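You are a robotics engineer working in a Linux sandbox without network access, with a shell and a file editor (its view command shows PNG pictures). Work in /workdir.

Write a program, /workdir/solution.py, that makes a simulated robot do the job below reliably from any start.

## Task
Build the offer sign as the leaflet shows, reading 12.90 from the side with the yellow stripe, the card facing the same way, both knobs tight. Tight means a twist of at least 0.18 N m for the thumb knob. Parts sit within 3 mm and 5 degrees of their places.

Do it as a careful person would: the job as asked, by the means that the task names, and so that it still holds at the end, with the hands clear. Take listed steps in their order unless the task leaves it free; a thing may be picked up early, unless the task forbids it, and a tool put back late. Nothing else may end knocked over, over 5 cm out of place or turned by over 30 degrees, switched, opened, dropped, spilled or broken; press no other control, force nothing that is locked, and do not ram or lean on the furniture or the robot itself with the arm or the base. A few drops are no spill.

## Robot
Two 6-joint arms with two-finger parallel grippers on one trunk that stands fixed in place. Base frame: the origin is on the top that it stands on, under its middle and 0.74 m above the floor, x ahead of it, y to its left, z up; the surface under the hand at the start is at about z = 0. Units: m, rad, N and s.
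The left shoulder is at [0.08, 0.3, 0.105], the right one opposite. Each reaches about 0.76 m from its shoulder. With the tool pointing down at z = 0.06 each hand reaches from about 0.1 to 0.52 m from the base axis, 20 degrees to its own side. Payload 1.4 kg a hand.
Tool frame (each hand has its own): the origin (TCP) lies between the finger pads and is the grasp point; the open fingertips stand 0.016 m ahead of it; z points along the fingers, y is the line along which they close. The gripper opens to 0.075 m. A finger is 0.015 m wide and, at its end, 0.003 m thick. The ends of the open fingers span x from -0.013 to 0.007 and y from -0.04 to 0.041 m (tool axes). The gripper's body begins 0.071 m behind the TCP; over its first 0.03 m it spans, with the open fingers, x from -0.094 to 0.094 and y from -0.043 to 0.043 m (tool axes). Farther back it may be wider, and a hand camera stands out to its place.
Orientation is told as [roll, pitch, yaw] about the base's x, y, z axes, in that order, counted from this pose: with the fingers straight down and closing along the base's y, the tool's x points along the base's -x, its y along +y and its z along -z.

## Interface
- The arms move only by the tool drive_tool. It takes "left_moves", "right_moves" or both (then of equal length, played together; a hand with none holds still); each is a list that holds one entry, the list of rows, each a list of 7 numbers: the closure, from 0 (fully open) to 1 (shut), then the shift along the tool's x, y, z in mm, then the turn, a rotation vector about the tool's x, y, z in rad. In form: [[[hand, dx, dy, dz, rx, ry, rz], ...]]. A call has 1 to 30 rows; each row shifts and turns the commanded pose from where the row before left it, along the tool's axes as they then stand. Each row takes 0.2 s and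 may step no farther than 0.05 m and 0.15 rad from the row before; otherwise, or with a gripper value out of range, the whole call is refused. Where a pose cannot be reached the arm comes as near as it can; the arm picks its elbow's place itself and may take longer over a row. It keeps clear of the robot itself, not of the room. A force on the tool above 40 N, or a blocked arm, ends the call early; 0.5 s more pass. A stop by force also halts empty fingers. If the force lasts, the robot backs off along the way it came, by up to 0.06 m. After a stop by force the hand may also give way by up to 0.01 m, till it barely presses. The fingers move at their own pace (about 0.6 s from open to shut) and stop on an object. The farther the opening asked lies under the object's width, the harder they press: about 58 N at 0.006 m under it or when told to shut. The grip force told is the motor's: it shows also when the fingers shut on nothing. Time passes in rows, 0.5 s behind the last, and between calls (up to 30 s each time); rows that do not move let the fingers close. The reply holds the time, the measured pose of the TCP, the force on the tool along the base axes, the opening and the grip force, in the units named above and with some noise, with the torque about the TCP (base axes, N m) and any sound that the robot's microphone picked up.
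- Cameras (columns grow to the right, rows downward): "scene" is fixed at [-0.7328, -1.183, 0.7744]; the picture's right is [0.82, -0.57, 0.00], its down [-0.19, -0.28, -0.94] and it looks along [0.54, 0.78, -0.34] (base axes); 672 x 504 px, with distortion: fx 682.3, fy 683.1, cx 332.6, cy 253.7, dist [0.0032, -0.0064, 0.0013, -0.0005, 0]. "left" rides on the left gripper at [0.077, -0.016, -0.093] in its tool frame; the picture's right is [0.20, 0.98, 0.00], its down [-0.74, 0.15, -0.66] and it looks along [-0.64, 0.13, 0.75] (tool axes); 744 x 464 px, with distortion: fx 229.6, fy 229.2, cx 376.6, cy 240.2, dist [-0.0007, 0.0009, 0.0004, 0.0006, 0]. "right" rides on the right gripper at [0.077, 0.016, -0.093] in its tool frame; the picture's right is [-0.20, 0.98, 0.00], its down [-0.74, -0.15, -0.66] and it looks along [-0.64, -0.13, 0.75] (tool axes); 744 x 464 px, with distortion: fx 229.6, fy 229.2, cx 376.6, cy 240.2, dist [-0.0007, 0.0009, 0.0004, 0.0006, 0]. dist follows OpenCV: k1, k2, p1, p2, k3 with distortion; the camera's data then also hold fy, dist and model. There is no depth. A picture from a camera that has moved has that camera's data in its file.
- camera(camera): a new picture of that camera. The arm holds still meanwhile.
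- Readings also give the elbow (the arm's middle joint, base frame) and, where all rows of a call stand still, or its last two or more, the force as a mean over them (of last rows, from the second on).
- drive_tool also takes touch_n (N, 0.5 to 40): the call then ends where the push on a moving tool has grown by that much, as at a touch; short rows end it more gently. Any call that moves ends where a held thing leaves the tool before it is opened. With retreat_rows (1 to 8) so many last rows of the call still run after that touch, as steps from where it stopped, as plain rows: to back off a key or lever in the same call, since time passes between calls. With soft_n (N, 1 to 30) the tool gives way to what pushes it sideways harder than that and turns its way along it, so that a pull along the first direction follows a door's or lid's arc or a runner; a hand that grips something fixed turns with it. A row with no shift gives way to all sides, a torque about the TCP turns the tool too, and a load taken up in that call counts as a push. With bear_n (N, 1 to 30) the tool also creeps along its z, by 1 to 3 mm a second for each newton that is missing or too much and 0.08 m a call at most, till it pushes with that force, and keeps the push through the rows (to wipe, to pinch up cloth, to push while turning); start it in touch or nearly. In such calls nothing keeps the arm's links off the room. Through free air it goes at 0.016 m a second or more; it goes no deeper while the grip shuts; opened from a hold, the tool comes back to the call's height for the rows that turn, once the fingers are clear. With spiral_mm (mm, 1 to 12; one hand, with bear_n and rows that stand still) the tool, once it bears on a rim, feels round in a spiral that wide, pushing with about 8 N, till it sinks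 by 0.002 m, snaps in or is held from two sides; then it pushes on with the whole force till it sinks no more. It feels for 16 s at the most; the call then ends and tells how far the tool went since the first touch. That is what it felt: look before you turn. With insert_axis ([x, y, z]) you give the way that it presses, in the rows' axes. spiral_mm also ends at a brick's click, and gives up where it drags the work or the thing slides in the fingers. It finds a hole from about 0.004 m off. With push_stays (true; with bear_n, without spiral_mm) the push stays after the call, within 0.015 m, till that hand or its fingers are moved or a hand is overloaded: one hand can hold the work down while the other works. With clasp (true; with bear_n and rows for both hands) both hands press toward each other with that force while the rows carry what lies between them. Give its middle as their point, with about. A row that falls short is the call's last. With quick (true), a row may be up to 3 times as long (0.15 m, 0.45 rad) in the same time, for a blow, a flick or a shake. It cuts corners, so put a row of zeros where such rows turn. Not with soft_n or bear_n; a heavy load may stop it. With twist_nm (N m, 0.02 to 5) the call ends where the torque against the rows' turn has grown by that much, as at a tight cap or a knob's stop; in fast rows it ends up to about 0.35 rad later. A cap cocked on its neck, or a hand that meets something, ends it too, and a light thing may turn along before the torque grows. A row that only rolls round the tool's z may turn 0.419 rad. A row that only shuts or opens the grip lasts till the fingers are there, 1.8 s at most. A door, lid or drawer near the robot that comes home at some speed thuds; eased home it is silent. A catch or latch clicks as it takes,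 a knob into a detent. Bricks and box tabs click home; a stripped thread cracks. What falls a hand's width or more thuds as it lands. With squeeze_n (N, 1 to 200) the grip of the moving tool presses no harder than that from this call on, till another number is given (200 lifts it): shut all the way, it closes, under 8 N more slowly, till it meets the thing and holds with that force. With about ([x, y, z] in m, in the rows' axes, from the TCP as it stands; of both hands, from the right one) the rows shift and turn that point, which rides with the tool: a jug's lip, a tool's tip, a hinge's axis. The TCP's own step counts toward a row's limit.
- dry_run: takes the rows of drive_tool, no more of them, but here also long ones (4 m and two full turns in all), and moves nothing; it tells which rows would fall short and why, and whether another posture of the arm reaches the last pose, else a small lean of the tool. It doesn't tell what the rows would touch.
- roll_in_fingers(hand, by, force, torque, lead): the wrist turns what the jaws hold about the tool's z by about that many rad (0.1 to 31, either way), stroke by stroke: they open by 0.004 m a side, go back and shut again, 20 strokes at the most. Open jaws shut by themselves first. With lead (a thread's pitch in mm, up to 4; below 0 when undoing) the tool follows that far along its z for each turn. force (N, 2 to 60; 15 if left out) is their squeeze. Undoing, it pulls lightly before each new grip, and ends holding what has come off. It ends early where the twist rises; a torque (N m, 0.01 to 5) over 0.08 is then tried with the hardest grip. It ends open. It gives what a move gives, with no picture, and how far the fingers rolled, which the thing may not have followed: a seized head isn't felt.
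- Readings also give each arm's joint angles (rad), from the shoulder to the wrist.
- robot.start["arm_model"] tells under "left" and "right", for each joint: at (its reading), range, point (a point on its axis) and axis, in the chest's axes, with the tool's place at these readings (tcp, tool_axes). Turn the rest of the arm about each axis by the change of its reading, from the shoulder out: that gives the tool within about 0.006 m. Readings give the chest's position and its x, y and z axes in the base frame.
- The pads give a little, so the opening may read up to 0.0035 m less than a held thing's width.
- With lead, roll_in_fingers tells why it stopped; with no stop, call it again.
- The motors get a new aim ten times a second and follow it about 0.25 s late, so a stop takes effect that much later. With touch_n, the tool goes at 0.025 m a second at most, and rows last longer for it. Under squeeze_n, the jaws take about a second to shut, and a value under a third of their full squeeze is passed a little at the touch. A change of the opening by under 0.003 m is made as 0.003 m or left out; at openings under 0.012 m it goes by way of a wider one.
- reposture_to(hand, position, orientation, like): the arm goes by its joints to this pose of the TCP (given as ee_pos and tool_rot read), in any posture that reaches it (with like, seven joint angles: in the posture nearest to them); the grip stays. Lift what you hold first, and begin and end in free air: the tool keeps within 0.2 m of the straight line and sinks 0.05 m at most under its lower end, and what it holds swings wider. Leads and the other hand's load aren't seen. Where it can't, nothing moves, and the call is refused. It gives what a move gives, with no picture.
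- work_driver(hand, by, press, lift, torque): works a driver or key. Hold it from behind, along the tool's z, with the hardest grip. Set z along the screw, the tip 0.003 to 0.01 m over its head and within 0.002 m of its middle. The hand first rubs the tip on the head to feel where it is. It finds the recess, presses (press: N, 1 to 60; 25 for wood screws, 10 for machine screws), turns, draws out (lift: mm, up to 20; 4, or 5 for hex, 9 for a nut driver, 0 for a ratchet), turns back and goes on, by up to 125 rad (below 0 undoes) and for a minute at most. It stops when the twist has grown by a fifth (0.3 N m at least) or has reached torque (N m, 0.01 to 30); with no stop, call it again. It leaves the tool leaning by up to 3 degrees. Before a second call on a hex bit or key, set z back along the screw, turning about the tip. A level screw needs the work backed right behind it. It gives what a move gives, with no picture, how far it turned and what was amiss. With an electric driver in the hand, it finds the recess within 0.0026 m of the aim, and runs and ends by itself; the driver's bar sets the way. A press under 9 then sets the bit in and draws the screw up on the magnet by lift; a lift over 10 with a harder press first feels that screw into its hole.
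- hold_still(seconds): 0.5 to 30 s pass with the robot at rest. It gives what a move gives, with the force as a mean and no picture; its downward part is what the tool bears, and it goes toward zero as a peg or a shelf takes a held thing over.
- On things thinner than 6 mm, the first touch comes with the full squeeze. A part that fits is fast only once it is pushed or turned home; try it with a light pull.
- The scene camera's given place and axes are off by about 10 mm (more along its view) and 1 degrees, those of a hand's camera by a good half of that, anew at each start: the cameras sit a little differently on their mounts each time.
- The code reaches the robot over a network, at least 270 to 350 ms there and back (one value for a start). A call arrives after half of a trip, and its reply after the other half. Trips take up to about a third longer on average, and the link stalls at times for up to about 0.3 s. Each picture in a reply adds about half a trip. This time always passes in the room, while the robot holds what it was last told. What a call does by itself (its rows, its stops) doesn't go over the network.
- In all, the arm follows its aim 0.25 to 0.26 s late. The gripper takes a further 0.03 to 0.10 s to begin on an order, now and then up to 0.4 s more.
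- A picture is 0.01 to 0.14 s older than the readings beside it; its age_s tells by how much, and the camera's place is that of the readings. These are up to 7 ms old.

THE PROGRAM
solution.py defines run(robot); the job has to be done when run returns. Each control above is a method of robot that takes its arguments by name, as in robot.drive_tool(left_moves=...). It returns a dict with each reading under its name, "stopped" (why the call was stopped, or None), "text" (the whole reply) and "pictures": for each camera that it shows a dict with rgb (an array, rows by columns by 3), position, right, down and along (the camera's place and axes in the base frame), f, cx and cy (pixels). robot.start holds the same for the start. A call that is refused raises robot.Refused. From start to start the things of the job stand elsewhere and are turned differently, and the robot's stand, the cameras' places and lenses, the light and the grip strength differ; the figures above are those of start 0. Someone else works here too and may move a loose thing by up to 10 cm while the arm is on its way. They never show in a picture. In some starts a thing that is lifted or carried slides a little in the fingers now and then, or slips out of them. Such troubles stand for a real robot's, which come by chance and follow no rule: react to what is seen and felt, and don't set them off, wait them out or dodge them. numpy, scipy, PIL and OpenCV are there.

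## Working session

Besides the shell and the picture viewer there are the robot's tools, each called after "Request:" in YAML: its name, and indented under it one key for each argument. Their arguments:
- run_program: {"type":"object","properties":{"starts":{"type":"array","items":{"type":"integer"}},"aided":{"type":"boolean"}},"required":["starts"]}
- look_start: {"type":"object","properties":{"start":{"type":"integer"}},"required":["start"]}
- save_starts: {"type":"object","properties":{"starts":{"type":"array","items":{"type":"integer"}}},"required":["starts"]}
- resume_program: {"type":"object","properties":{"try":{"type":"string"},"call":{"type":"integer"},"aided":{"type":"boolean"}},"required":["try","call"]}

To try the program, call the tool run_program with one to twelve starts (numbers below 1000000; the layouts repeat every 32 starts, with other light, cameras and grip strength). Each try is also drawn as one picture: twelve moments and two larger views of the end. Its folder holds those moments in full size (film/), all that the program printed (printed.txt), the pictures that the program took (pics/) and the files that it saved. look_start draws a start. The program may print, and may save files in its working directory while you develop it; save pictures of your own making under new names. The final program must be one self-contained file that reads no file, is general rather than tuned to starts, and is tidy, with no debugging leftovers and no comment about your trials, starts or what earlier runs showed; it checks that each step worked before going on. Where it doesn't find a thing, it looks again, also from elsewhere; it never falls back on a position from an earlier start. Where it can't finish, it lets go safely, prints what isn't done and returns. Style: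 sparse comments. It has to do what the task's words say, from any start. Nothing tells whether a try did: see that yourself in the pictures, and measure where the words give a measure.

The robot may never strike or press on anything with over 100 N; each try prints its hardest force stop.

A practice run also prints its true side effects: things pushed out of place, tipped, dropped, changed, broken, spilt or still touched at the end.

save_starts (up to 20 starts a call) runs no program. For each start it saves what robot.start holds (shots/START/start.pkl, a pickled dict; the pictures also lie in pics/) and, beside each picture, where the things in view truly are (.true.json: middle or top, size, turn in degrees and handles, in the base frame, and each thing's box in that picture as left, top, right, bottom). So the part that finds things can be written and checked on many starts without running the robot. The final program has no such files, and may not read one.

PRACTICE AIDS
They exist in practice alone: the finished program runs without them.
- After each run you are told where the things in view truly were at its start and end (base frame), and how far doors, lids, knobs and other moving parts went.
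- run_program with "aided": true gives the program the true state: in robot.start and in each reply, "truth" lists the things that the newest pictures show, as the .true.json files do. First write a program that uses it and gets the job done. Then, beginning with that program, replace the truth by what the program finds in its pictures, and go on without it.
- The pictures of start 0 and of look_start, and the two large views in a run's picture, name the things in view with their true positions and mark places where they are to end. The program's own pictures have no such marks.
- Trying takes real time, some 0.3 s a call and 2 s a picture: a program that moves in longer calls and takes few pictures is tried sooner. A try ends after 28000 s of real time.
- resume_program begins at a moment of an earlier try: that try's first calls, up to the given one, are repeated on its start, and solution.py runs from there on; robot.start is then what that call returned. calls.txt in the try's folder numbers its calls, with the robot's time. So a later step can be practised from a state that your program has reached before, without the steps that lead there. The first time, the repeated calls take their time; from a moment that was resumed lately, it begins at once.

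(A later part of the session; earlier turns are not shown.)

```bash
cd /workdir && cat src/a_geom.py src/b_arm.py src/c_shapes.py
```

```text
"""Build the offer sign: posts, tile rail, 12.90, card rail, card, top rail and two knobs."""
import copy
import itertools
from collections import namedtuple
from functools import cache, cached_property, partial

import cv2
import numpy as np
from scipy.optimize import linear_sum_assignment
from scipy.spatial.transform import Rotation

EX, EY, EZ = np.eye(3)
MM = 0.001
RNG = np.random.default_rng(0)


class Failure(Exception):
    """The job can't be finished."""


class Trouble(Failure):
    """A step did not work out; the job looks again and tries anew."""


# ---------------------------------------------------------------- geometry

def rot(axis, angle):
    c, s = np.cos(angle), np.sin(angle)
    i, j = (axis + 1) % 3, (axis + 2) % 3
    R = np.zeros(np.shape(angle) + (3, 3))
    R[..., axis, axis] = 1
    R[..., i, i] = R[..., j, j] = c
    R[..., j, i], R[..., i, j] = s, -s
    return R


def exp_rot(v):
    v = np.array(v, float)
    return Rotation.from_rotvec(v.reshape(-1, 3)).as_matrix().reshape(v.shape + (3,))


def log_rot(R):
    return Rotation.from_matrix(R.reshape(-1, 3, 3).copy()).as_rotvec().reshape(R.shape[:-1])


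def frame(p=(0, 0, 0), R=np.eye(3)):
    T = np.zeros(np.broadcast_shapes(np.shape(p)[:-1], R.shape[:-2]) + (4, 4))
    T[..., :3, :3], T[..., :3, 3], T[..., 3, 3] = R, p, 1
    return T


def pos(T):
    return T[..., :3, 3]


def axes(T):
    return T[..., :3, :3]


def turned(R, v):
    return (R @ np.asarray(v, float)[..., None])[..., 0]


def inv(T):
    back = axes(T).swapaxes(-1, -2)
    return frame(-turned(back, pos(T)), back)


def apply(T, points):
    points = np.asarray(points, float)
    if points.ndim == 1:
        return turned(axes(T), points) + pos(T)
    return points @ axes(T).swapaxes(-1, -2) + pos(T)[..., None, :]


def shifted(T, d):
    return frame(pos(T) + d, axes(T))


def nudged(T, d):
    """T shifted by d[:3] and turned about its own origin by d[3:], both in the outer axes."""
    return frame(pos(T) + d[..., :3], exp_rot(d[..., 3:]) @ axes(T))


def between(A, B):
    return np.concatenate([pos(B) - pos(A), log_rot(axes(B) @ axes(A).swapaxes(-1, -2))], -1)


def twists(R, centre):
    """Columns: how a shift along, and a turn about, the axes R at centre move the origin."""
    return np.block([[R, np.cross(centre, R.T).T], [np.zeros((3, 3)), R]])


def yaw_of(T):
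    return np.arctan2(T[..., 1, 0], T[..., 0, 0])


def wrap(a, period=2 * np.pi):
    return (a + period / 2) % period - period / 2


def norm(v):
    return np.sqrt(np.einsum("...i,...i", v, v))


def unit(v):
    return v / np.maximum(norm(v), 1e-12)[..., None]


def grid(*values):
    return np.array(list(itertools.product(*values)), float)


def ramp(x, zero, one):
    return np.clip((x - zero) / (one - zero), 0, 1)
# ---------------------------------------------------------------- the arms

DOWN = np.diag([-1.0, 1.0, -1.0])
LOW = np.array([-2.58, -1.535, 0.035, -1.535, -1.535, -2.059])
HIGH = np.array([2.58, 2.059, 3.054, 1.535, 1.535, 2.059])
UPPER_ARM, FOREARM, WRIST_DROP = 0.264, np.array([0.245, 0, 0.06]), 0.074
ELBOW_BEND = np.arctan2(FOREARM[2], FOREARM[0])
WRIST_TO_TCP = np.array([0.044, 0, 0.1663])
STIFFNESS = np.array([80.0, 80, 80, 10, 10, 10])
FRICTION_LAG = np.array([7, 15, 14, 14, 12, 11]) * 1e-3
FULL_GAP = 0.075

# Rows of an arm's calibration: per joint an offset, a drift, sag under weight, play against the
# travel, play under weight and a gain; then the mount's and the camera's six small errors.
OFFSET, DRIFT, SAG, PLAY, SLACK, GAIN, MOUNT, LENS = range(8)
CAL_MEAN, CAL_SPREAD = np.zeros((2, 8, 6))
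CAL_MEAN[SAG] = np.array([0, 0.8, 2, 4, 1, 0]) * 1e-3
CAL_MEAN[PLAY] = np.array([-3, -1.2, -0.5, -1, -2, -2.5]) * 1e-3
CAL_SPREAD[:] = np.array([[25, 25, 25, 25, 25, 25], [1, 1, 1.2, 2, 2, 2], [0, 1, 1.5, 3, 3, 3],
                          [2, 1.2, 1, 1.5, 2, 2], [0, 0.5, 0.5, 3, 2, 3], [3, 3, 3, 3, 3, 3],
                          [8, 8, 8, 22, 22, 22], [5, 5, 5, 7, 7, 7]]) * 1e-3


def chain(q):
    """Joint points, joint axes and the tool's frame, counted from the shoulder."""
    q = np.moveaxis(q, -1, 0)
    swing = rot(2, q[0])
    wrist = swing @ rot(1, q[1] + q[2] + q[3] - np.pi)
    hand = wrist @ rot(0, q[4])
    R = hand @ rot(2, q[5]) @ DOWN
    shoulder = 0.02 * swing[..., 0]
    elbow = shoulder + UPPER_ARM * (swing @ rot(1, q[1]))[..., 2]
    knuckle = elbow + swing @ rot(1, q[1] + q[2] - np.pi / 2) @ FOREARM
    centre = knuckle - WRIST_DROP * wrist[..., 2]
    points = np.stack([0 * shoulder, shoulder, elbow, knuckle, centre, centre], -2)
    pitch = swing[..., 1]
    spindles = np.stack([swing[..., 2], pitch, pitch, pitch, wrist[..., 0], hand[..., 2]], -2)
    return points, spindles, frame(centre + R @ WRIST_TO_TCP, R)


def joint_angles(T):
    """Inverse of chain; NaN where the pose is out of reach."""
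    centre = pos(T) - axes(T) @ WRIST_TO_TCP
    swing = np.arctan2(centre[..., 1], centre[..., 0])
    M = rot(2, -swing) @ axes(T) @ DOWN
    pitch = np.arctan2(M[..., 0, 2], M[..., 2, 2])
    r = norm(centre[..., :2]) - 0.02 + WRIST_DROP * np.sin(pitch)
    z = centre[..., 2] + WRIST_DROP * np.cos(pitch)
    fore = norm(FOREARM)
    c = (r * r + z * z - UPPER_ARM ** 2 - fore ** 2) / (2 * UPPER_ARM * fore)
    bend = np.arccos(np.where((abs(c) < 1) & (norm(centre[..., :2]) > 0.05), c, np.nan))
    lean = np.arctan2(r, z) - np.arctan2(fore * np.sin(bend), UPPER_ARM + fore * np.cos(bend))
    elbow = bend + ELBOW_BEND
    return np.stack([swing, lean, elbow, pitch + np.pi - lean - elbow,
                     -np.arcsin(np.clip(M[..., 1, 2], -1, 1)),
                     np.arctan2(M[..., 1, 0], M[..., 1, 1])], -1)


def within_limits(q, margin=0.05):
    return ((q > LOW + margin) & (q < HIGH - margin)).all(-1) & (q[..., 2] > ELBOW_BEND + 0.2)


def weight_torque(q):
    points, spindles, tool = chain(q)
    centres = np.concatenate([(points[..., 1:5, :] + points[..., 2:, :]) / 2,
                              apply(tool, [[-0.04, 0, -0.095]])], -2)
    weights = -9.81 * np.array([1.47, 0.98, 0.47, 0.35, 0.6])
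    borne = np.triu(np.ones((6, 6)))[:, 1:] * weights
    levers = borne @ centres - borne.sum(1)[:, None] * points
    return (np.cross(levers, EZ) * spindles).sum(-1)


def finger_thickness(z):
    return np.interp(z, [-0.053, -0.012, 0.016], [0.0245, 0.0072, 0.0023])


def finger_back(z):
    return np.interp(z, [-0.065, -0.042, 0.016], [-0.09, -0.053, -0.006])


def finger_balls():
    balls = []
    for z in np.array([14.5, 9, 3, -4, -12, -21, -31, -43, -57]) * MM:
        r = finger_thickness(z) / 2
        back, front = finger_back(z) + r, 0.007 - r
        count = int((front - back) / max(1.8 * r, 0.007)) + 2
        balls += [(x, r, z, r) for x in np.linspace(back, front, count)]
    return np.array(balls)


FINGER, LIMB_BALLS = finger_balls(), 13
PALM = np.vstack([grid(np.linspace(-0.085, -0.003, 6), [-0.034, -0.016, 0, 0.016, 0.034], [-0.079], [0.0105]),
                  grid([-0.044], [0], [-0.105, -0.13, -0.16, -0.19], [0.033]),
                  [(x, -0.003 - 0.17 * x, -0.111, 0.007) for x in np.arange(0, 0.07, 0.011)],
                  [(0.088, -0.019, -0.106, 0.017)]])


def pose_told(reply, name):
    turn = Rotation.from_euler("xyz", reply[name + "_tool_rot"]).as_matrix()
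    return frame(reply[name + "_ee_pos"], turn @ DOWN)


def camera_told(shot):
    return frame(shot["position"], exp_rot(log_rot(np.array([shot["right"], shot["down"], shot["along"]]).T)))


class Arm:
    """An arm's state as read, and its true shape as far as the pictures have told it."""

    def __init__(self, name, index):
        self.name, self.side = name, 1 if name == "left" else -1
        self.home = np.array([0.06, 0.3 * self.side, 0.105])
        self.cal, self.slots = CAL_MEAN.copy(), index + np.arange(CAL_MEAN.size).reshape(8, 6)
        self.q = self.aim = self.goal = None
        self.way, self.lean, self.seen_at, self.bias = np.zeros((4, 6))
        self.lag = FRICTION_LAG.copy()
        self.gap, self.closure, self.held = FULL_GAP, 0.0, None

    def read(self, reply):
        q = np.array(reply[self.name + "_joint angles"])[[0, 1, 3, 4, 5, 6]]
        self.q = (q - [0, 0, 0, 0, np.pi / 2, 0]) * [-self.side, 1, 1, 1, self.side, self.side]
        self.gap = reply[self.name + "_finger_gap"]
        self.read_pose(pose_told(reply, self.name))

    def read_pose(self, T):
        """A told pose has finer steps than the told joint angles."""
        q = joint_angles(shifted(T, -self.home))
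        if abs(q - self.q).max() < 0.1:
            self.q = q

    def terms(self, q, way):
        torque, one = weight_torque(q), np.ones_like(q)
        return np.stack([one, one, torque, way * one, np.tanh(torque / 0.03),
                         q - [0, 0.5, 1.3, 1, 0, 0]], -2)

    def error(self, q, way):
        return (self.terms(q, way) * self.cal[:MOUNT]).sum(-2)

    def mount(self):
        return nudged(frame(self.home), self.cal[MOUNT])

    def lens(self):
        s = self.side
        R = np.array([[0.2028 * s, 0.9792, 0], [-0.7388, 0.153 * s, -0.6563],
                      [-0.6427, 0.1331 * s, 0.7545]]).T
        return nudged(frame([0.0775, -0.0168 * s, -0.0938], exp_rot(log_rot(R))), self.cal[LENS])

    def links(self, q=None, way=0):
        if q is None:
            q, way = self.q, self.way
        points, spindles, tool = chain(q + self.error(q, way))
        mount = self.mount()
        return apply(mount, points), spindles @ axes(mount).T, mount @ tool

    def tool(self, q=None, way=0):
        return self.links(q, way)[2]

    def solve(self, T, way=0):
        """The readings at which the tool truly stands at T."""
        q = joint_angles(inv(self.mount()) @ T)
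        return q - self.error(q - self.cal[OFFSET], way)

    def jacobian(self, q, way=0):
        points, spindles, _ = self.links(q, way)
        return np.vstack([np.cross(points, spindles).T, spindles.T])

    def balls(self, q, gap):
        """Centres and radii of balls that fill the arm, the fingers first."""
        points, spindles, tool = self.links(q)
        hand = np.vstack([FINGER, FINGER * [1, -1, 1, 1], PALM * [1, self.side, 1, 1]])
        spread = np.repeat([EY / 2, -EY / 2, 0 * EY], [len(FINGER), len(FINGER), len(PALM)], 0)
        shoulder, elbow, knuckle, centre = np.moveaxis(points[..., 1:5, :], -2, 0)
        bow = unit(np.cross(knuckle - elbow, spindles[..., 2, :]))
        motor = spindles[..., 4, :]
        limbs = [(shoulder + t * (elbow - shoulder), 0.048) for t in (0.4, 0.6, 0.8, 1)]
        limbs += [(elbow + t * (knuckle - elbow) + 0.045 * (1 - t) * bow, 0.04)
                  for t in (0.2, 0.36, 0.52, 0.68, 0.84)]
        limbs += [(knuckle, 0.048), (centre + 0.045 * motor, 0.036), (centre + 0.08 * motor, 0.039),
                  ((knuckle + centre) / 2 + 0.04 * motor, 0.036)]
        centres = np.concatenate([apply(tool, hand[:, :3] + np.multiply.outer(gap, spread)),
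                                  np.stack([c for c, _ in limbs], -2)], -2)
        return centres, np.r_[hand[:, 3], [r for _, r in limbs]]
# ---------------------------------------------------------------- the parts' shapes

DARK, WHITE, RED, YELLOW, GREEN, WOOD, METAL = range(7)
QUARTER = np.pi / 2
UPRIGHT = np.eye(3)[None]
SPOKES, FACETS = rot(2, (np.arange(24) + [[0], [0.5]]) * np.pi / 12)[..., 0]


class Shape:
    """Edges to be found in pictures, boxes to keep clear of, and a coloured skin.

    It is given in mm with z from the foot, and kept in m about its middle. x runs along
    the part, and its printed side faces -y.
    """

    def __init__(self, size, colour):
        self.size, self.colour = np.array(size) * MM, colour
        self.edges, self.boxes = np.zeros((0, 13)), np.zeros((0, 6))
        self.skin, self.halo = np.zeros((0, 7)), np.zeros((0, 10))
        self.badge = None

    def point(self, p):
        return np.asarray(p, float) * MM - self.size[2] / 2 * EZ

    def edge(self, a, b, face, other, outline_only=False):
        self.edges = np.vstack([self.edges, np.r_[self.point(a), self.point(b), face, other, outline_only]])

    def box(self, size, at=(0, 0, 0), edges=True, foot=True, painted=True, solid=True):
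        half = np.array(size) / 2
        middle = at + half[2] * EZ
        if solid:
            self.boxes = np.vstack([self.boxes, np.r_[self.point(middle), half * MM]])
        for i, j, k in ((0, 1, 2), (1, 2, 0), (2, 0, 1)):
            u, v, w = np.eye(3)[[i, j, k]]
            for a, b in grid([-1, 1], [-1, 1]):
                centre = middle + a * half[i] * u + b * half[j] * v
                if edges and (foot or centre[2] > at[2]):
                    self.edge(centre - half[k] * w, centre + half[k] * w, a * u, b * v)
                for t in spaced(size[k], 30, 2) if painted else ():
                    p = self.point(centre + 5 * (a * u + b * v) + t * w)
                    self.halo = np.vstack([self.halo, np.r_[p, a * u, b * v, min(size[k] / 2, 30)]])
            for a in (-1, 1) if painted else ():
                face = self.spots(middle + a * half[k] * w, size[i] * u, size[j] * v, a * w)
                self.skin = np.vstack([self.skin, face])
        return self

    def spots(self, middle, u, v, face):
        steps = grid(*(spaced(norm(side), 26, 1 + (norm(side) > 10) + (norm(side) > 26)) for side in (u, v)))
        area = norm(u) * norm(v) / len(steps)
        return np.array([np.r_[self.point(middle + a * unit(u) + b * unit(v)), face, area] for a, b in steps])

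    def loop(self, corners, face):
        for a, b in zip(corners, np.roll(corners, -1, 0)):
            self.edge(a, b, face, face)
        return self

    def patch(self, middle, size, face=EZ, colour=None):
        u, v = size[0] * EX, size[1] * np.cross(face, EX)
        if colour is not None:
            kept = (self.skin[:, 3:6] @ face < 0.5) | (
                abs((self.skin[:, :3] - self.point(middle)) @ unit(np.array([u, v])).T)
                > (np.array(size) / 2 + 2) * MM).any(1)
            self.skin = self.skin[kept]
            self.badge = colour, self.spots(middle, u, v, face)
        return self.loop([middle + (a * u + b * v) / 2 for a, b in ((-1, -1), (1, -1), (1, 1), (-1, 1))], face)

    def rod(self, radius, foot, top):
        for spoke, before, after in zip(SPOKES, np.roll(FACETS, 1, 0), FACETS):
            self.edge(radius * spoke + foot * EZ, radius * spoke + top * EZ, before, after, outline_only=True)
        return self

    def ring(self, radius, z, face):
        for a, b, facet in zip(SPOKES, np.roll(SPOKES, -1, 0), FACETS):
            self.edge(radius * a + z * EZ, radius * b + z * EZ, facet, face)
        return self

    @cached_property
    def rim(self):
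        """Points all over the shape's edges, to test it against obstacles while it is carried."""
        return np.vstack([box[:3] + grid(*(np.linspace(-h, h, int(h / 0.011) + 2) for h in box[3:]))
                          for box in self.boxes])

    @cached_property
    def weight(self):
        return 9.81 * (2400 if self.colour == METAL else 850) * 8 * self.boxes[:, 3:].prod(1).sum()

    def resting(self, turns):
        """The shape's poses on the table, turned as given."""
        return frame(abs(turns[..., 2, :]) @ self.size[:, None] / 2 * EZ, turns)


def spaced(length, step, least):
    count = max(round(length / step), least)
    return ((np.arange(count) + 0.5) / count - 0.5) * length


def rail(height, colour):
    return Shape((236, 24, height), colour).box((236, 24, height))


SPAN = 100
BASE = Shape((260, 96, 36), DARK).box((260, 96, 12)).patch((0, -34.3, 12), (120, 16.6), EZ, YELLOW)
TILE_RAIL = rail(14, RED).patch((0, 0, 14), (160, 15))
CARD_RAIL = rail(20, WHITE).patch((0, 0, 20), (171, 4.6))
TOP_RAIL = rail(12, DARK)
for end in (-SPAN, SPAN):
    BASE.box((26, 26, 24), (end, 0, 12), foot=False, painted=False).patch((end, 0, 36), (14, 14))
    TILE_RAIL.patch((end, 0, 14), (12.7, 12.7)).patch((end, 0, 0), (12.7, 12.7), -EZ)
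    CARD_RAIL.patch((end, 0, 20), (12.8, 12.8)).patch((end, 0, 0), (12.8, 12.8), -EZ)
    TOP_RAIL.loop(3.75 * rot(2, np.arange(8) * np.pi / 4)[..., 0] + (end, 0, 12), EZ)
POST = (Shape((20, 20, 170), METAL).box((12, 12, 148)).box((20, 20, 4), (0, 0, 22), painted=False)
        .rod(3, 148, 170).ring(3, 170, EZ).box((5, 5, 22), (0, 0, 148), edges=False, painted=False))
HOLDER = Shape((200, 80, 24), WOOD).box((200, 80, 24))
CARD = Shape((170, 4, 62), WHITE).box((170, 4, 62)).patch((-55, -2, 30.5), (50, 49), -EY, GREEN)
KNOB = (Shape((28, 28, 20), DARK).box((23, 23, 13.5), (0, 0, 6.5), edges=False, solid=False)
        .ring(12.7, 20, EZ).rod(13.7, 6.5, 18.5).ring(13.7, 6.5, -EZ).rod(8.7, 0, 6.5).ring(8.7, 0, -EZ))
for size, z in (((18, 18, 13), 6.5), ((25, 9, 13), 6.5), ((9, 25, 13), 6.5), ((12, 12, 6.5), 0)):
    KNOB.box(size, (0, 0, z), edges=False, painted=False)
TILE_WIDTHS = {"1": 31, "2": 35, ".": 17, "9": 36, "0": 37, "3": 34, "6": 36}
TILES = {mark: Shape((width, 14, 50), YELLOW).box((width, 14, 50)) for mark, width in TILE_WIDTHS.items()}
LEAFLET = (Shape((420, 2, 297), WHITE).box((420, 2, 297))
           .box((420, 70, 200), (0, 36, 0), edges=False, painted=False))
LEAFLET_LEAN = rot(0, -0.47)


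def rests_of(shape):
    """The turns in which a shape can lie on the table, but for its yaw."""
    if shape is HOLDER:
        return UPRIGHT
    if shape is POST:
        return rot(1, np.array([QUARTER]))
    if shape is CARD:
        return rot(0, np.array([QUARTER, -QUARTER]))
    if shape in TILES.values():
        return np.array([np.eye(3), rot(0, -QUARTER), rot(1, QUARTER)])
    return rot(0, np.array([0, QUARTER, np.pi]))


def open_fingers(side):
    """The edges of the open fingers that stand out against the room in the hand's own camera."""
    shape, toward_lens = Shape((0, 0, 0), METAL), unit(np.array([0.7, 0, -0.7]))
    lines = [(k, a, b) for k in (-1, 1) for a, b in (((7, 2.85, 15), (7, 7.63, -12)),
                                                     ((7, 7.63, -12), (7, 23, -48.7)),
                                                     ((-7.1, 0, 14.2), (-54.1, 2.36, -41.6)))]
    lines += [(1, (6, 0, 15.7), (-6, 0, 14.3)), (-1, (4, 24.4, -62.6), (-27, 24.4, -62.6)),
              (1, (4, 26, -68.8), (-18, 26, -68.8))]
    for k, *ends in lines:
        a, b = (np.array(ends) + [0, 37.45, 0]) * [1, k * side, 1]
        shape.edge(a, b, toward_lens, toward_lens)
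    return shape
```

```bash
cd /workdir && cat src/d_picture.py src/e_belief.py src/f_track.py
```

```text
# ---------------------------------------------------------------- pictures

class Picture:
    """One picture of a hand's camera, with the arm's state when it was taken."""

    def __init__(self, arm, arms, shot):
        self.arm, self.q, self.way, self.gap = arm, arm.q.copy(), arm.way.copy(), arm.gap
        self.rgb = np.asarray(shot["rgb"])
        self.focal = np.array([shot["f"], shot.get("fy", shot["f"])])
        self.centre = np.array([shot["cx"], shot["cy"]])
        self.dist = shot.get("dist", [0] * 5)
        balls = [np.column_stack(other.balls(other.q, other.gap)) for other in arms]
        self.balls = np.vstack([b[-LIMB_BALLS:] if other is arm else b for b, other in zip(balls, arms)])
        self.last = np.array(self.rgb.shape[1::-1]) - 1

    def tool(self):
        return self.arm.tool(self.q, self.way)

    def pose(self):
        return self.tool() @ self.arm.lens()

    def pixels(self, seen):
        """Where points, given in the camera's axes, show; those behind it fall far outside."""
        ahead = np.maximum(seen[..., 2], 1e-3)
        x, y = np.clip(seen[..., 0] / ahead, -4, 4), np.clip(seen[..., 1] / ahead, -4, 4)
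        k1, k2, p1, p2 = self.dist[:4]
        r2 = np.minimum(x * x + y * y, 5)
        swell = 1 + k1 * r2 + k2 * r2 * r2
        u = x * swell + 2 * p1 * x * y + p2 * (r2 + 2 * x * x)
        v = y * swell + 2 * p2 * x * y + p1 * (r2 + 2 * y * y)
        return np.stack([np.where(seen[..., 2] > 0.01, u, 9), v], -1) * self.focal + self.centre

    def lookup(self, image, u):
        whole = np.clip(u + 0.5, 0, self.last).astype(int)
        return image[whole[..., 1], whole[..., 0]]

    def sample(self, u):
        return cv2.remap(self.rgb.astype(np.float32), u.astype(np.float32), None, cv2.INTER_LINEAR)

    def free_of_hand(self, gap):
        """1 where the camera sees past its own hand, 0 there and along the picture's border."""
        free = np.zeros(self.rgb.shape[:2], np.uint8)
        free[3:-3, 3:-3] = 1
        levels = [0.016, -0.012, -0.042, -0.053, -0.072]
        pieces = [[(x, k * (gap / 2 + t), z) for z in pair for x in (finger_back(z), 0.007)
                   for t in (0, finger_thickness(z) + 0.001)]
                  for pair in zip(levels, levels[1:]) for k in (-1, 1)]
        pieces.append(grid([-0.07, 0.008], [-0.046, 0.046], [-0.069, -0.125]))
        pieces.append(grid([-0.03, 0.008], self.arm.side * (gap / 2 + np.array([-0.036, 0.026])), [-0.0625, -0.072]))
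        for piece in pieces:
            outline = self.pixels(apply(inv(self.arm.lens()), piece))
            cv2.fillConvexPoly(free, cv2.convexHull(np.round(outline).astype(np.int32)), 0)
        return cv2.erode(free, np.ones((7, 7), np.uint8))

    @cached_property
    def free(self):
        return self.free_of_hand(self.gap)

    def on_plane(self, u, height):
        """Where the rays through pixels meet a level plane; NaN where they run upward."""
        camera = self.pose()
        rays = np.c_[(u - self.centre) / self.focal, np.ones(len(u))] @ axes(camera).T
        return pos(camera) + rays * (height - camera[2, 3]) / np.where(rays[:, 2:] < -0.02, rays[:, 2:], np.nan)

    def balanced(self):
        """The picture in multiples of the table's colour."""
        u = grid(range(8, self.last[0], 12), range(8, self.last[1], 12))
        free = self.lookup(self.free, u) > 0
        near = free & (norm(self.on_plane(u, 0)[:, :2] - [0.2, self.pose()[1, 3]]) < 0.4)
        samples = self.lookup(self.rgb, u[near if near.sum() > 60 else free]).astype(float)
        grey = samples.std(1) < 0.2 * samples.mean(1)
        table = np.median(samples[grey] if grey.sum() > 20 else samples, 0)
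        return ((self.rgb + 3.0) / (table + 3)).astype(np.float32)

    @cached_property
    def colours(self):
        """How much each pixel is of each colour. Dark and white only count against their surroundings."""
        r, g, b = cv2.split(cv2.GaussianBlur(self.balanced(), (0, 0), 0.6))
        light, rich = np.log((r + g + b) / 3), 1 - b / np.maximum(r, g)
        hue = (g - b) / np.maximum(r - b, 0.02)
        vivid = ramp(rich, 0.22, 0.36)
        yellow = vivid * ramp(hue, 0.6, 0.7) * ramp(hue, 1.4, 1.1)
        red = vivid * ramp(hue, 0.33, 0.22)
        printed = vivid * cv2.morphologyEx(yellow, cv2.MORPH_CLOSE, np.ones((11, 11), np.uint8))
        maps = {DARK: (1 - vivid) * np.clip(-light / 0.35, -1.5, 2.5) - vivid,
                WHITE: (1 - vivid) * np.clip(light / 0.3 + np.minimum(rich, 0.15) / 0.12, -1.5, 3) - vivid,
                RED: red * (1 - printed),
                YELLOW: printed,
                GREEN: vivid * ramp(hue, 1.4, 2),
                WOOD: vivid * ramp(hue, 0.22, 0.33) * ramp(hue, 0.7, 0.6),
                METAL: (1 - vivid) * np.minimum(abs(light - cv2.blur(light, (41, 41))) / 0.15, 2)}
        return np.stack([maps[colour] for colour in sorted(maps)]).astype(np.float16)

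    @cached_property
    def window(self):
        """The part of the picture to aim things at."""
        return cv2.erode(self.free_of_hand(FULL_GAP), np.ones((25, 25), np.uint8))
# ---------------------------------------------------------------- what is where

ON_TABLE = np.array([4, 4, 0.2, 2, 2, 80]) * 1e-3
STANDING = np.array([1.5, 1.5, 0.3, 10, 10, 20]) * 1e-3


class Thing:
    """A part with its pose: in the tool's frame while an arm holds it, else in the room's."""

    def __init__(self, name, shape, slots):
        self.name, self.shape, self.slots = name, shape, slots
        self.T, self.arm = None, None

    def pose(self):
        return self.arm.tool() @ self.T if self.arm else self.T

    def boxes(self, T=None):
        T = self.pose() if T is None else T
        return [(T @ frame(box[:3]), box[3:]) for box in self.shape.boxes]


class Belief:
    """One Kalman filter over both arms' calibration and the poses of all things."""

    def __init__(self):
        self.arms = [Arm("left", 0), Arm("right", CAL_MEAN.size)]
        self.things = []
        self.cov = np.diag(np.tile(CAL_SPREAD.ravel(), 2) ** 2)

    def known(self):
        return [thing for thing in self.things if thing.T is not None]

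    def add(self, name, shape):
        thing = Thing(name, shape, len(self.cov) + np.arange(6))
        self.things.append(thing)
        self.cov = np.pad(self.cov, (0, 6))
        return thing

    def put(self, thing, T, spread=ON_TABLE, arm=None, pivot=None):
        thing.T, thing.arm = T, arm
        self.cov[thing.slots] = self.cov[:, thing.slots] = 0
        self.loosen(thing, spread, pivot)

    def loosen(self, thing, spread, pivot=None):
        """Allow for a shift, and for a turn about pivot, that has not been seen."""
        moves = twists(np.eye(3), np.zeros(3) if pivot is None else pivot - pos(thing.T)) * spread
        self.cov[np.ix_(thing.slots, thing.slots)] += moves @ moves.T

    def pin(self, thing):
        """Take a thing's pose as exact, so that all else is counted from it."""
        self.correct(np.eye(len(self.cov))[thing.slots], 1e10 * np.eye(6), np.zeros(6))

    def wander(self, arm, q):
        """What the calibration does not explain fades as the arm moves on."""
        keep = 0.97 * np.exp(-abs(q - arm.seen_at).sum() / 0.6)
        slots = arm.slots[DRIFT]
        arm.cal[DRIFT] *= keep
        self.cov[slots] *= keep
        self.cov[:, slots] *= keep
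        self.cov[slots, slots] += (1 - keep ** 2) * CAL_SPREAD[DRIFT] ** 2
        arm.seen_at = q.copy()

    def tool_twists(self, arm, q, way):
        J = np.zeros((6, len(self.cov)))
        J[:, arm.slots[:MOUNT]] = arm.jacobian(q, way)[:, None] * arm.terms(q, way)
        J[:, arm.slots[MOUNT]] = twists(np.eye(3), pos(arm.mount()))
        return J

    def seen_from(self, picture, thing):
        """How the filter's state moves a thing against a picture's camera."""
        J = -self.tool_twists(picture.arm, picture.q, picture.way)
        J[:, picture.arm.slots[LENS]] = -twists(axes(picture.tool()), pos(picture.pose()))
        place = pos(thing.pose())
        if thing.arm:
            J += self.tool_twists(thing.arm, thing.arm.q, thing.arm.way)
        J[:, thing.slots] = twists(axes(thing.arm.tool()) if thing.arm else np.eye(3), place)
        return twists(np.eye(3), -place) @ J

    def correct(self, J, information, pull):
        """Take in a measurement of J @ state, given as information and information @ value."""
        cross = self.cov @ J.T
        gain = cross @ np.linalg.inv(np.eye(6) + information @ J @ cross)
        change = gain @ pull
        self.cov -= gain @ information @ cross.T
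        self.cov = (self.cov + self.cov.T) / 2
        for arm in self.arms:
            arm.cal += change[arm.slots]
        for thing in self.known():
            thing.T = nudged(thing.T, change[thing.slots])
# ---------------------------------------------------------------- matching shapes to pictures

def block(x, y, z):
    low, high = np.array([x, y, z], float).T
    return frame((low + high) / 2), (high - low) / 2


FIXTURES = [block((-0.052, 0.052), (-0.052, 0.052), (0, 0.1)), block((-0.25, 0.03), (-0.03, 0.03), (0.1, 0.8))]
for y in (0.3, -0.3):
    FIXTURES += [block((0.02, 0.1), (y - 0.04, y + 0.04), (0, 0.15)),
                 block((0.02, 0.097), (y - 0.102, y + 0.102), (0, 0.002))]


def behind(eye, points, boxes, pad):
    """Which points are hidden from the eye by boxes."""
    if not boxes:
        return np.zeros(len(points), bool)
    back, half = inv(np.array([T for T, _ in boxes])), np.array([h for _, h in boxes])[:, None] + pad
    start = apply(back, eye)[:, None]
    rays = apply(back, points) - start + 1e-12
    cuts = np.sort([(half - start) / rays, (-half - start) / rays], 0)
    return (np.maximum(cuts[0].max(-1), 0) < np.minimum(cuts[1].min(-1), 1)).any(0)


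def behind_balls(eye, points, balls):
    rays = points - eye
    along = np.clip((balls[:, :3] - eye) @ rays.T / norm(rays) ** 2, 0, 1)
    return (norm(along[..., None] * rays - (balls[:, None, :3] - eye)) < balls[:, 3:] + 0.003).any(0)


def in_sight(picture, points, boxes):
    camera = picture.pose()
    shown = picture.lookup(picture.free, picture.pixels(apply(inv(camera), points))) > 0
    shown[shown] = ~(behind(pos(camera), points[shown], boxes, 0.001)
                     | behind_balls(pos(camera), points[shown], picture.balls))
    return shown


def colour_match(picture, shape, poses, open_view):
    """For each pose: how well the shape's colour fills its outline and ends there, and how much of it shows."""
    M = inv(picture.pose()) @ poses
    eye = pos(inv(M))

    def facing(spots, first):
        return eye @ spots[:, first:first + 3].T - (spots[:, :3] * spots[:, first:first + 3]).sum(1)

    def sample(spots, weights, colour):
        u = picture.pixels(apply(M, spots[:, :3]))
        shown = weights * picture.lookup(open_view, u)
        share = shown.sum(1) / (weights.sum(1) + 1e-9)
        return picture.lookup(picture.colours[colour], u), shown / (shown.sum(1, keepdims=True) + 1e-9), share

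    skin, halo = shape.skin, shape.halo
    inner, inner_weights, shown = sample(skin, np.maximum(facing(skin, 3), 0) * skin[:, 6], shape.colour)
    outer, outer_weights, around = sample(halo, (facing(halo, 3) * facing(halo, 6) < 0) * halo[:, 9], shape.colour)
    high, low = (inner * inner_weights).sum(1, keepdims=True), (outer * outer_weights).sum(1, keepdims=True)
    level, step = (high + low) / 2, np.maximum(high - low, 0.1) / 3
    fits = ((ramp(inner, level - step, level + step) * inner_weights).sum(1)
            - (ramp(outer, level - step, level + step) * outer_weights).sum(1)) * ramp(high - low, 0, 0.7)[:, 0]
    if shape.badge:
        colour, spots = shape.badge
        values, weights, share = sample(spots, np.ones_like(facing(spots, 3)), colour)
        share *= ramp(facing(spots, 3)[:, 0] / norm(eye), 0.1, 0.3) / 2
        fits += share * ((values * weights).sum(1) - fits)
    return fits, np.minimum(shown, 1.5 * around)


def climb(score, poses, step, rounds=(1, 0.6, 0.35, 0.2), keep=10):
    """Random search: the best poses are scattered again and again, by less each time."""
    for shrink in rounds:
        best = poses[np.argsort(-score(poses))[:keep]]
        noise = shrink * RNG.normal(size=(24, len(best), 6)) @ step.T
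        poses = np.concatenate([best, nudged(best, noise).reshape(-1, 4, 4)])
    scores = score(poses)
    return poses[scores.argmax()], scores.max()


def root(cov):
    values, vectors = np.linalg.eigh(cov)
    return vectors * np.sqrt(np.maximum(values, 1e-14))


class Outline:
    """Points along those edges of a shape that a picture should show."""

    def __init__(self, picture, shape, T, boxes):
        self.picture, self.camera = picture, picture.pose()
        edges, eye = shape.edges, apply(inv(T), pos(self.camera))
        a, b = edges[:, :3], edges[:, 3:6]
        view = unit(eye - (a + b) / 2)
        facing = np.array([(view * edges[:, 6:9]).sum(1), (view * edges[:, 9:12]).sum(1)])
        visible = np.where(edges[:, 12] > 0, facing.prod(0) < 0, facing.max(0) > 0.12)
        if shape.colour == DARK:
            visible &= np.maximum(apply(T, a)[:, 2], apply(T, b)[:, 2]) > 0.002
        span = norm(np.cross(view, b - a)) / norm(eye - (a + b) / 2) * picture.focal[0]
        counts = visible * np.clip(np.round(span / 4 + 0.2), 0, 30).astype(int)
        self.edge = np.repeat(np.arange(len(edges)), counts)
        t = (np.arange(counts.sum()) - np.repeat(counts.cumsum() - counts, counts) + 0.5) / counts[self.edge]
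        self.points, self.along = a[self.edge] + t[:, None] * (b - a)[self.edge], unit(b - a)[self.edge]
        total = len(t)
        own = [(T @ frame(box[:3]), box[3:]) for box in shape.boxes]
        places = apply(T, self.points)
        kept = in_sight(picture, places, boxes) & ~behind(pos(self.camera), places, own, -0.0004)
        self.points, self.along, self.edge = self.points[kept], self.along[kept], self.edge[kept]
        self.shown = kept.sum() / max(total, 1)

    def project(self, T):
        """Pixels, steps across the edges there, and by how many steps a nudge of T moves them."""
        M = inv(self.camera) @ T
        seen = apply(M, self.points)
        u = self.picture.pixels(seen)
        normals = unit(self.picture.pixels(seen + 1e-4 * self.along @ axes(M).T) - u) @ [[0, 1], [-1, 0]]
        scaled = normals * self.picture.focal / seen[:, 2:]
        pull = np.c_[scaled, -(scaled * seen[:, :2]).sum(1) / seen[:, 2]] @ axes(self.camera).T
        stride = np.maximum(0.0006 * self.picture.focal[0] / seen[:, 2:], 1)
        return u, normals * stride, np.c_[pull, np.cross(self.points @ axes(T).T, pull)] / stride

    def contrast(self, u, normals, reach):
        """The strength of edges across each point, at offsets of half a step."""
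        offsets = np.arange(-2 * reach - 2, 2 * reach + 3) / 2
        beside = np.vstack([u + side * normals @ [[0, -1], [1, 0]] for side in (-1, 0, 1)])
        where = beside[:, None] + offsets[:, None] * np.tile(normals, (3, 1))[:, None]
        lines = self.picture.sample(where).reshape(3, len(u), -1, 3).mean(0)
        return offsets[2:-2], norm(lines[:, 4:] - lines[:, :-4]) / np.sqrt(lines[:, 2:-2].mean(2) + 15)

    def nearest_edges(self, u, normals, reach):
        offsets, strength = self.contrast(u, normals, reach)
        left, middle, right = strength[:, :-2], strength[:, 1:-1], strength[:, 2:]
        merit = ((middle >= left) & (middle > right) & (middle > 0.9)) * np.minimum(middle, 5)
        rows, k = np.arange(len(u)), (merit * np.exp(-(offsets[1:-1] / reach) ** 2)).argmax(1)
        a, b, c = left[rows, k], middle[rows, k], right[rows, k]
        shift = np.clip(0.25 * (a - c) / np.minimum(a - 2 * b + c, -1e-6), -0.25, 0.25)
        return offsets[k + 1] + shift, np.minimum(merit[rows, k] / 3, 1)

    def search(self, T, cov):
        """The pose within cov whose edges lie best on the picture's."""
        u, normals, J = self.project(T)
        moves = J @ root(cov)
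        spread = norm(moves).max()
        if spread < 0.8:
            return T
        reach = int(min(3 * spread + 2, 24))
        strength = np.minimum(self.contrast(u, normals, reach)[1] / 4, 1) ** 0.7
        best, rows = np.zeros((1, 6)), np.arange(len(u))
        for shrink in (1, 0.5, 0.25, 0.12):
            table = cv2.GaussianBlur(strength, (0, 0), 1 + 0.5 * spread * shrink, sigmaY=0.01)
            trials = best[RNG.integers(len(best), size=700)] + shrink * RNG.normal(size=(700, 6))
            trials[:len(best)] = best
            columns = np.clip(2 * (trials @ moves.T + reach) + 0.5, 0, 4 * reach).astype(int)
            best = trials[np.argsort(0.002 * norm(trials) ** 2 - table[rows, columns].mean(1))[:12]]
        return nudged(T, root(cov) @ best[0])

    def refine(self, T, prior, cov):
        """Fit the edges from T on. Gives the pose, what the edges tell about prior, and their support."""
        crowd = np.bincount(self.edge)[self.edge]
        precision = np.linalg.inv(cov + 1e-12 * np.eye(6))
        for reach in (3, 2, 2):
            u, normals, J = self.project(T)
            offsets, strength = self.nearest_edges(u, normals, reach)
            start, step = between(prior, T), np.zeros(6)
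            for _ in range(4):
                misses = offsets - J @ step
                weights = strength / (1 + (misses / (0.3 * reach)) ** 2) ** 2 / (0.3 ** 2 + crowd * 0.15 ** 2)
                information, pull = J.T * weights @ J, J.T @ (weights * (offsets + J @ start))
                step = np.linalg.solve(information + precision, pull) - start
            T = nudged(T, step)
        blur = np.linalg.inv(np.eye(6) + information * np.square([1.2e-4] * 3 + [1.2e-3] * 3))
        return T, blur @ information, blur @ pull, ((strength > 0) & (abs(misses) < 0.8)).mean()
```

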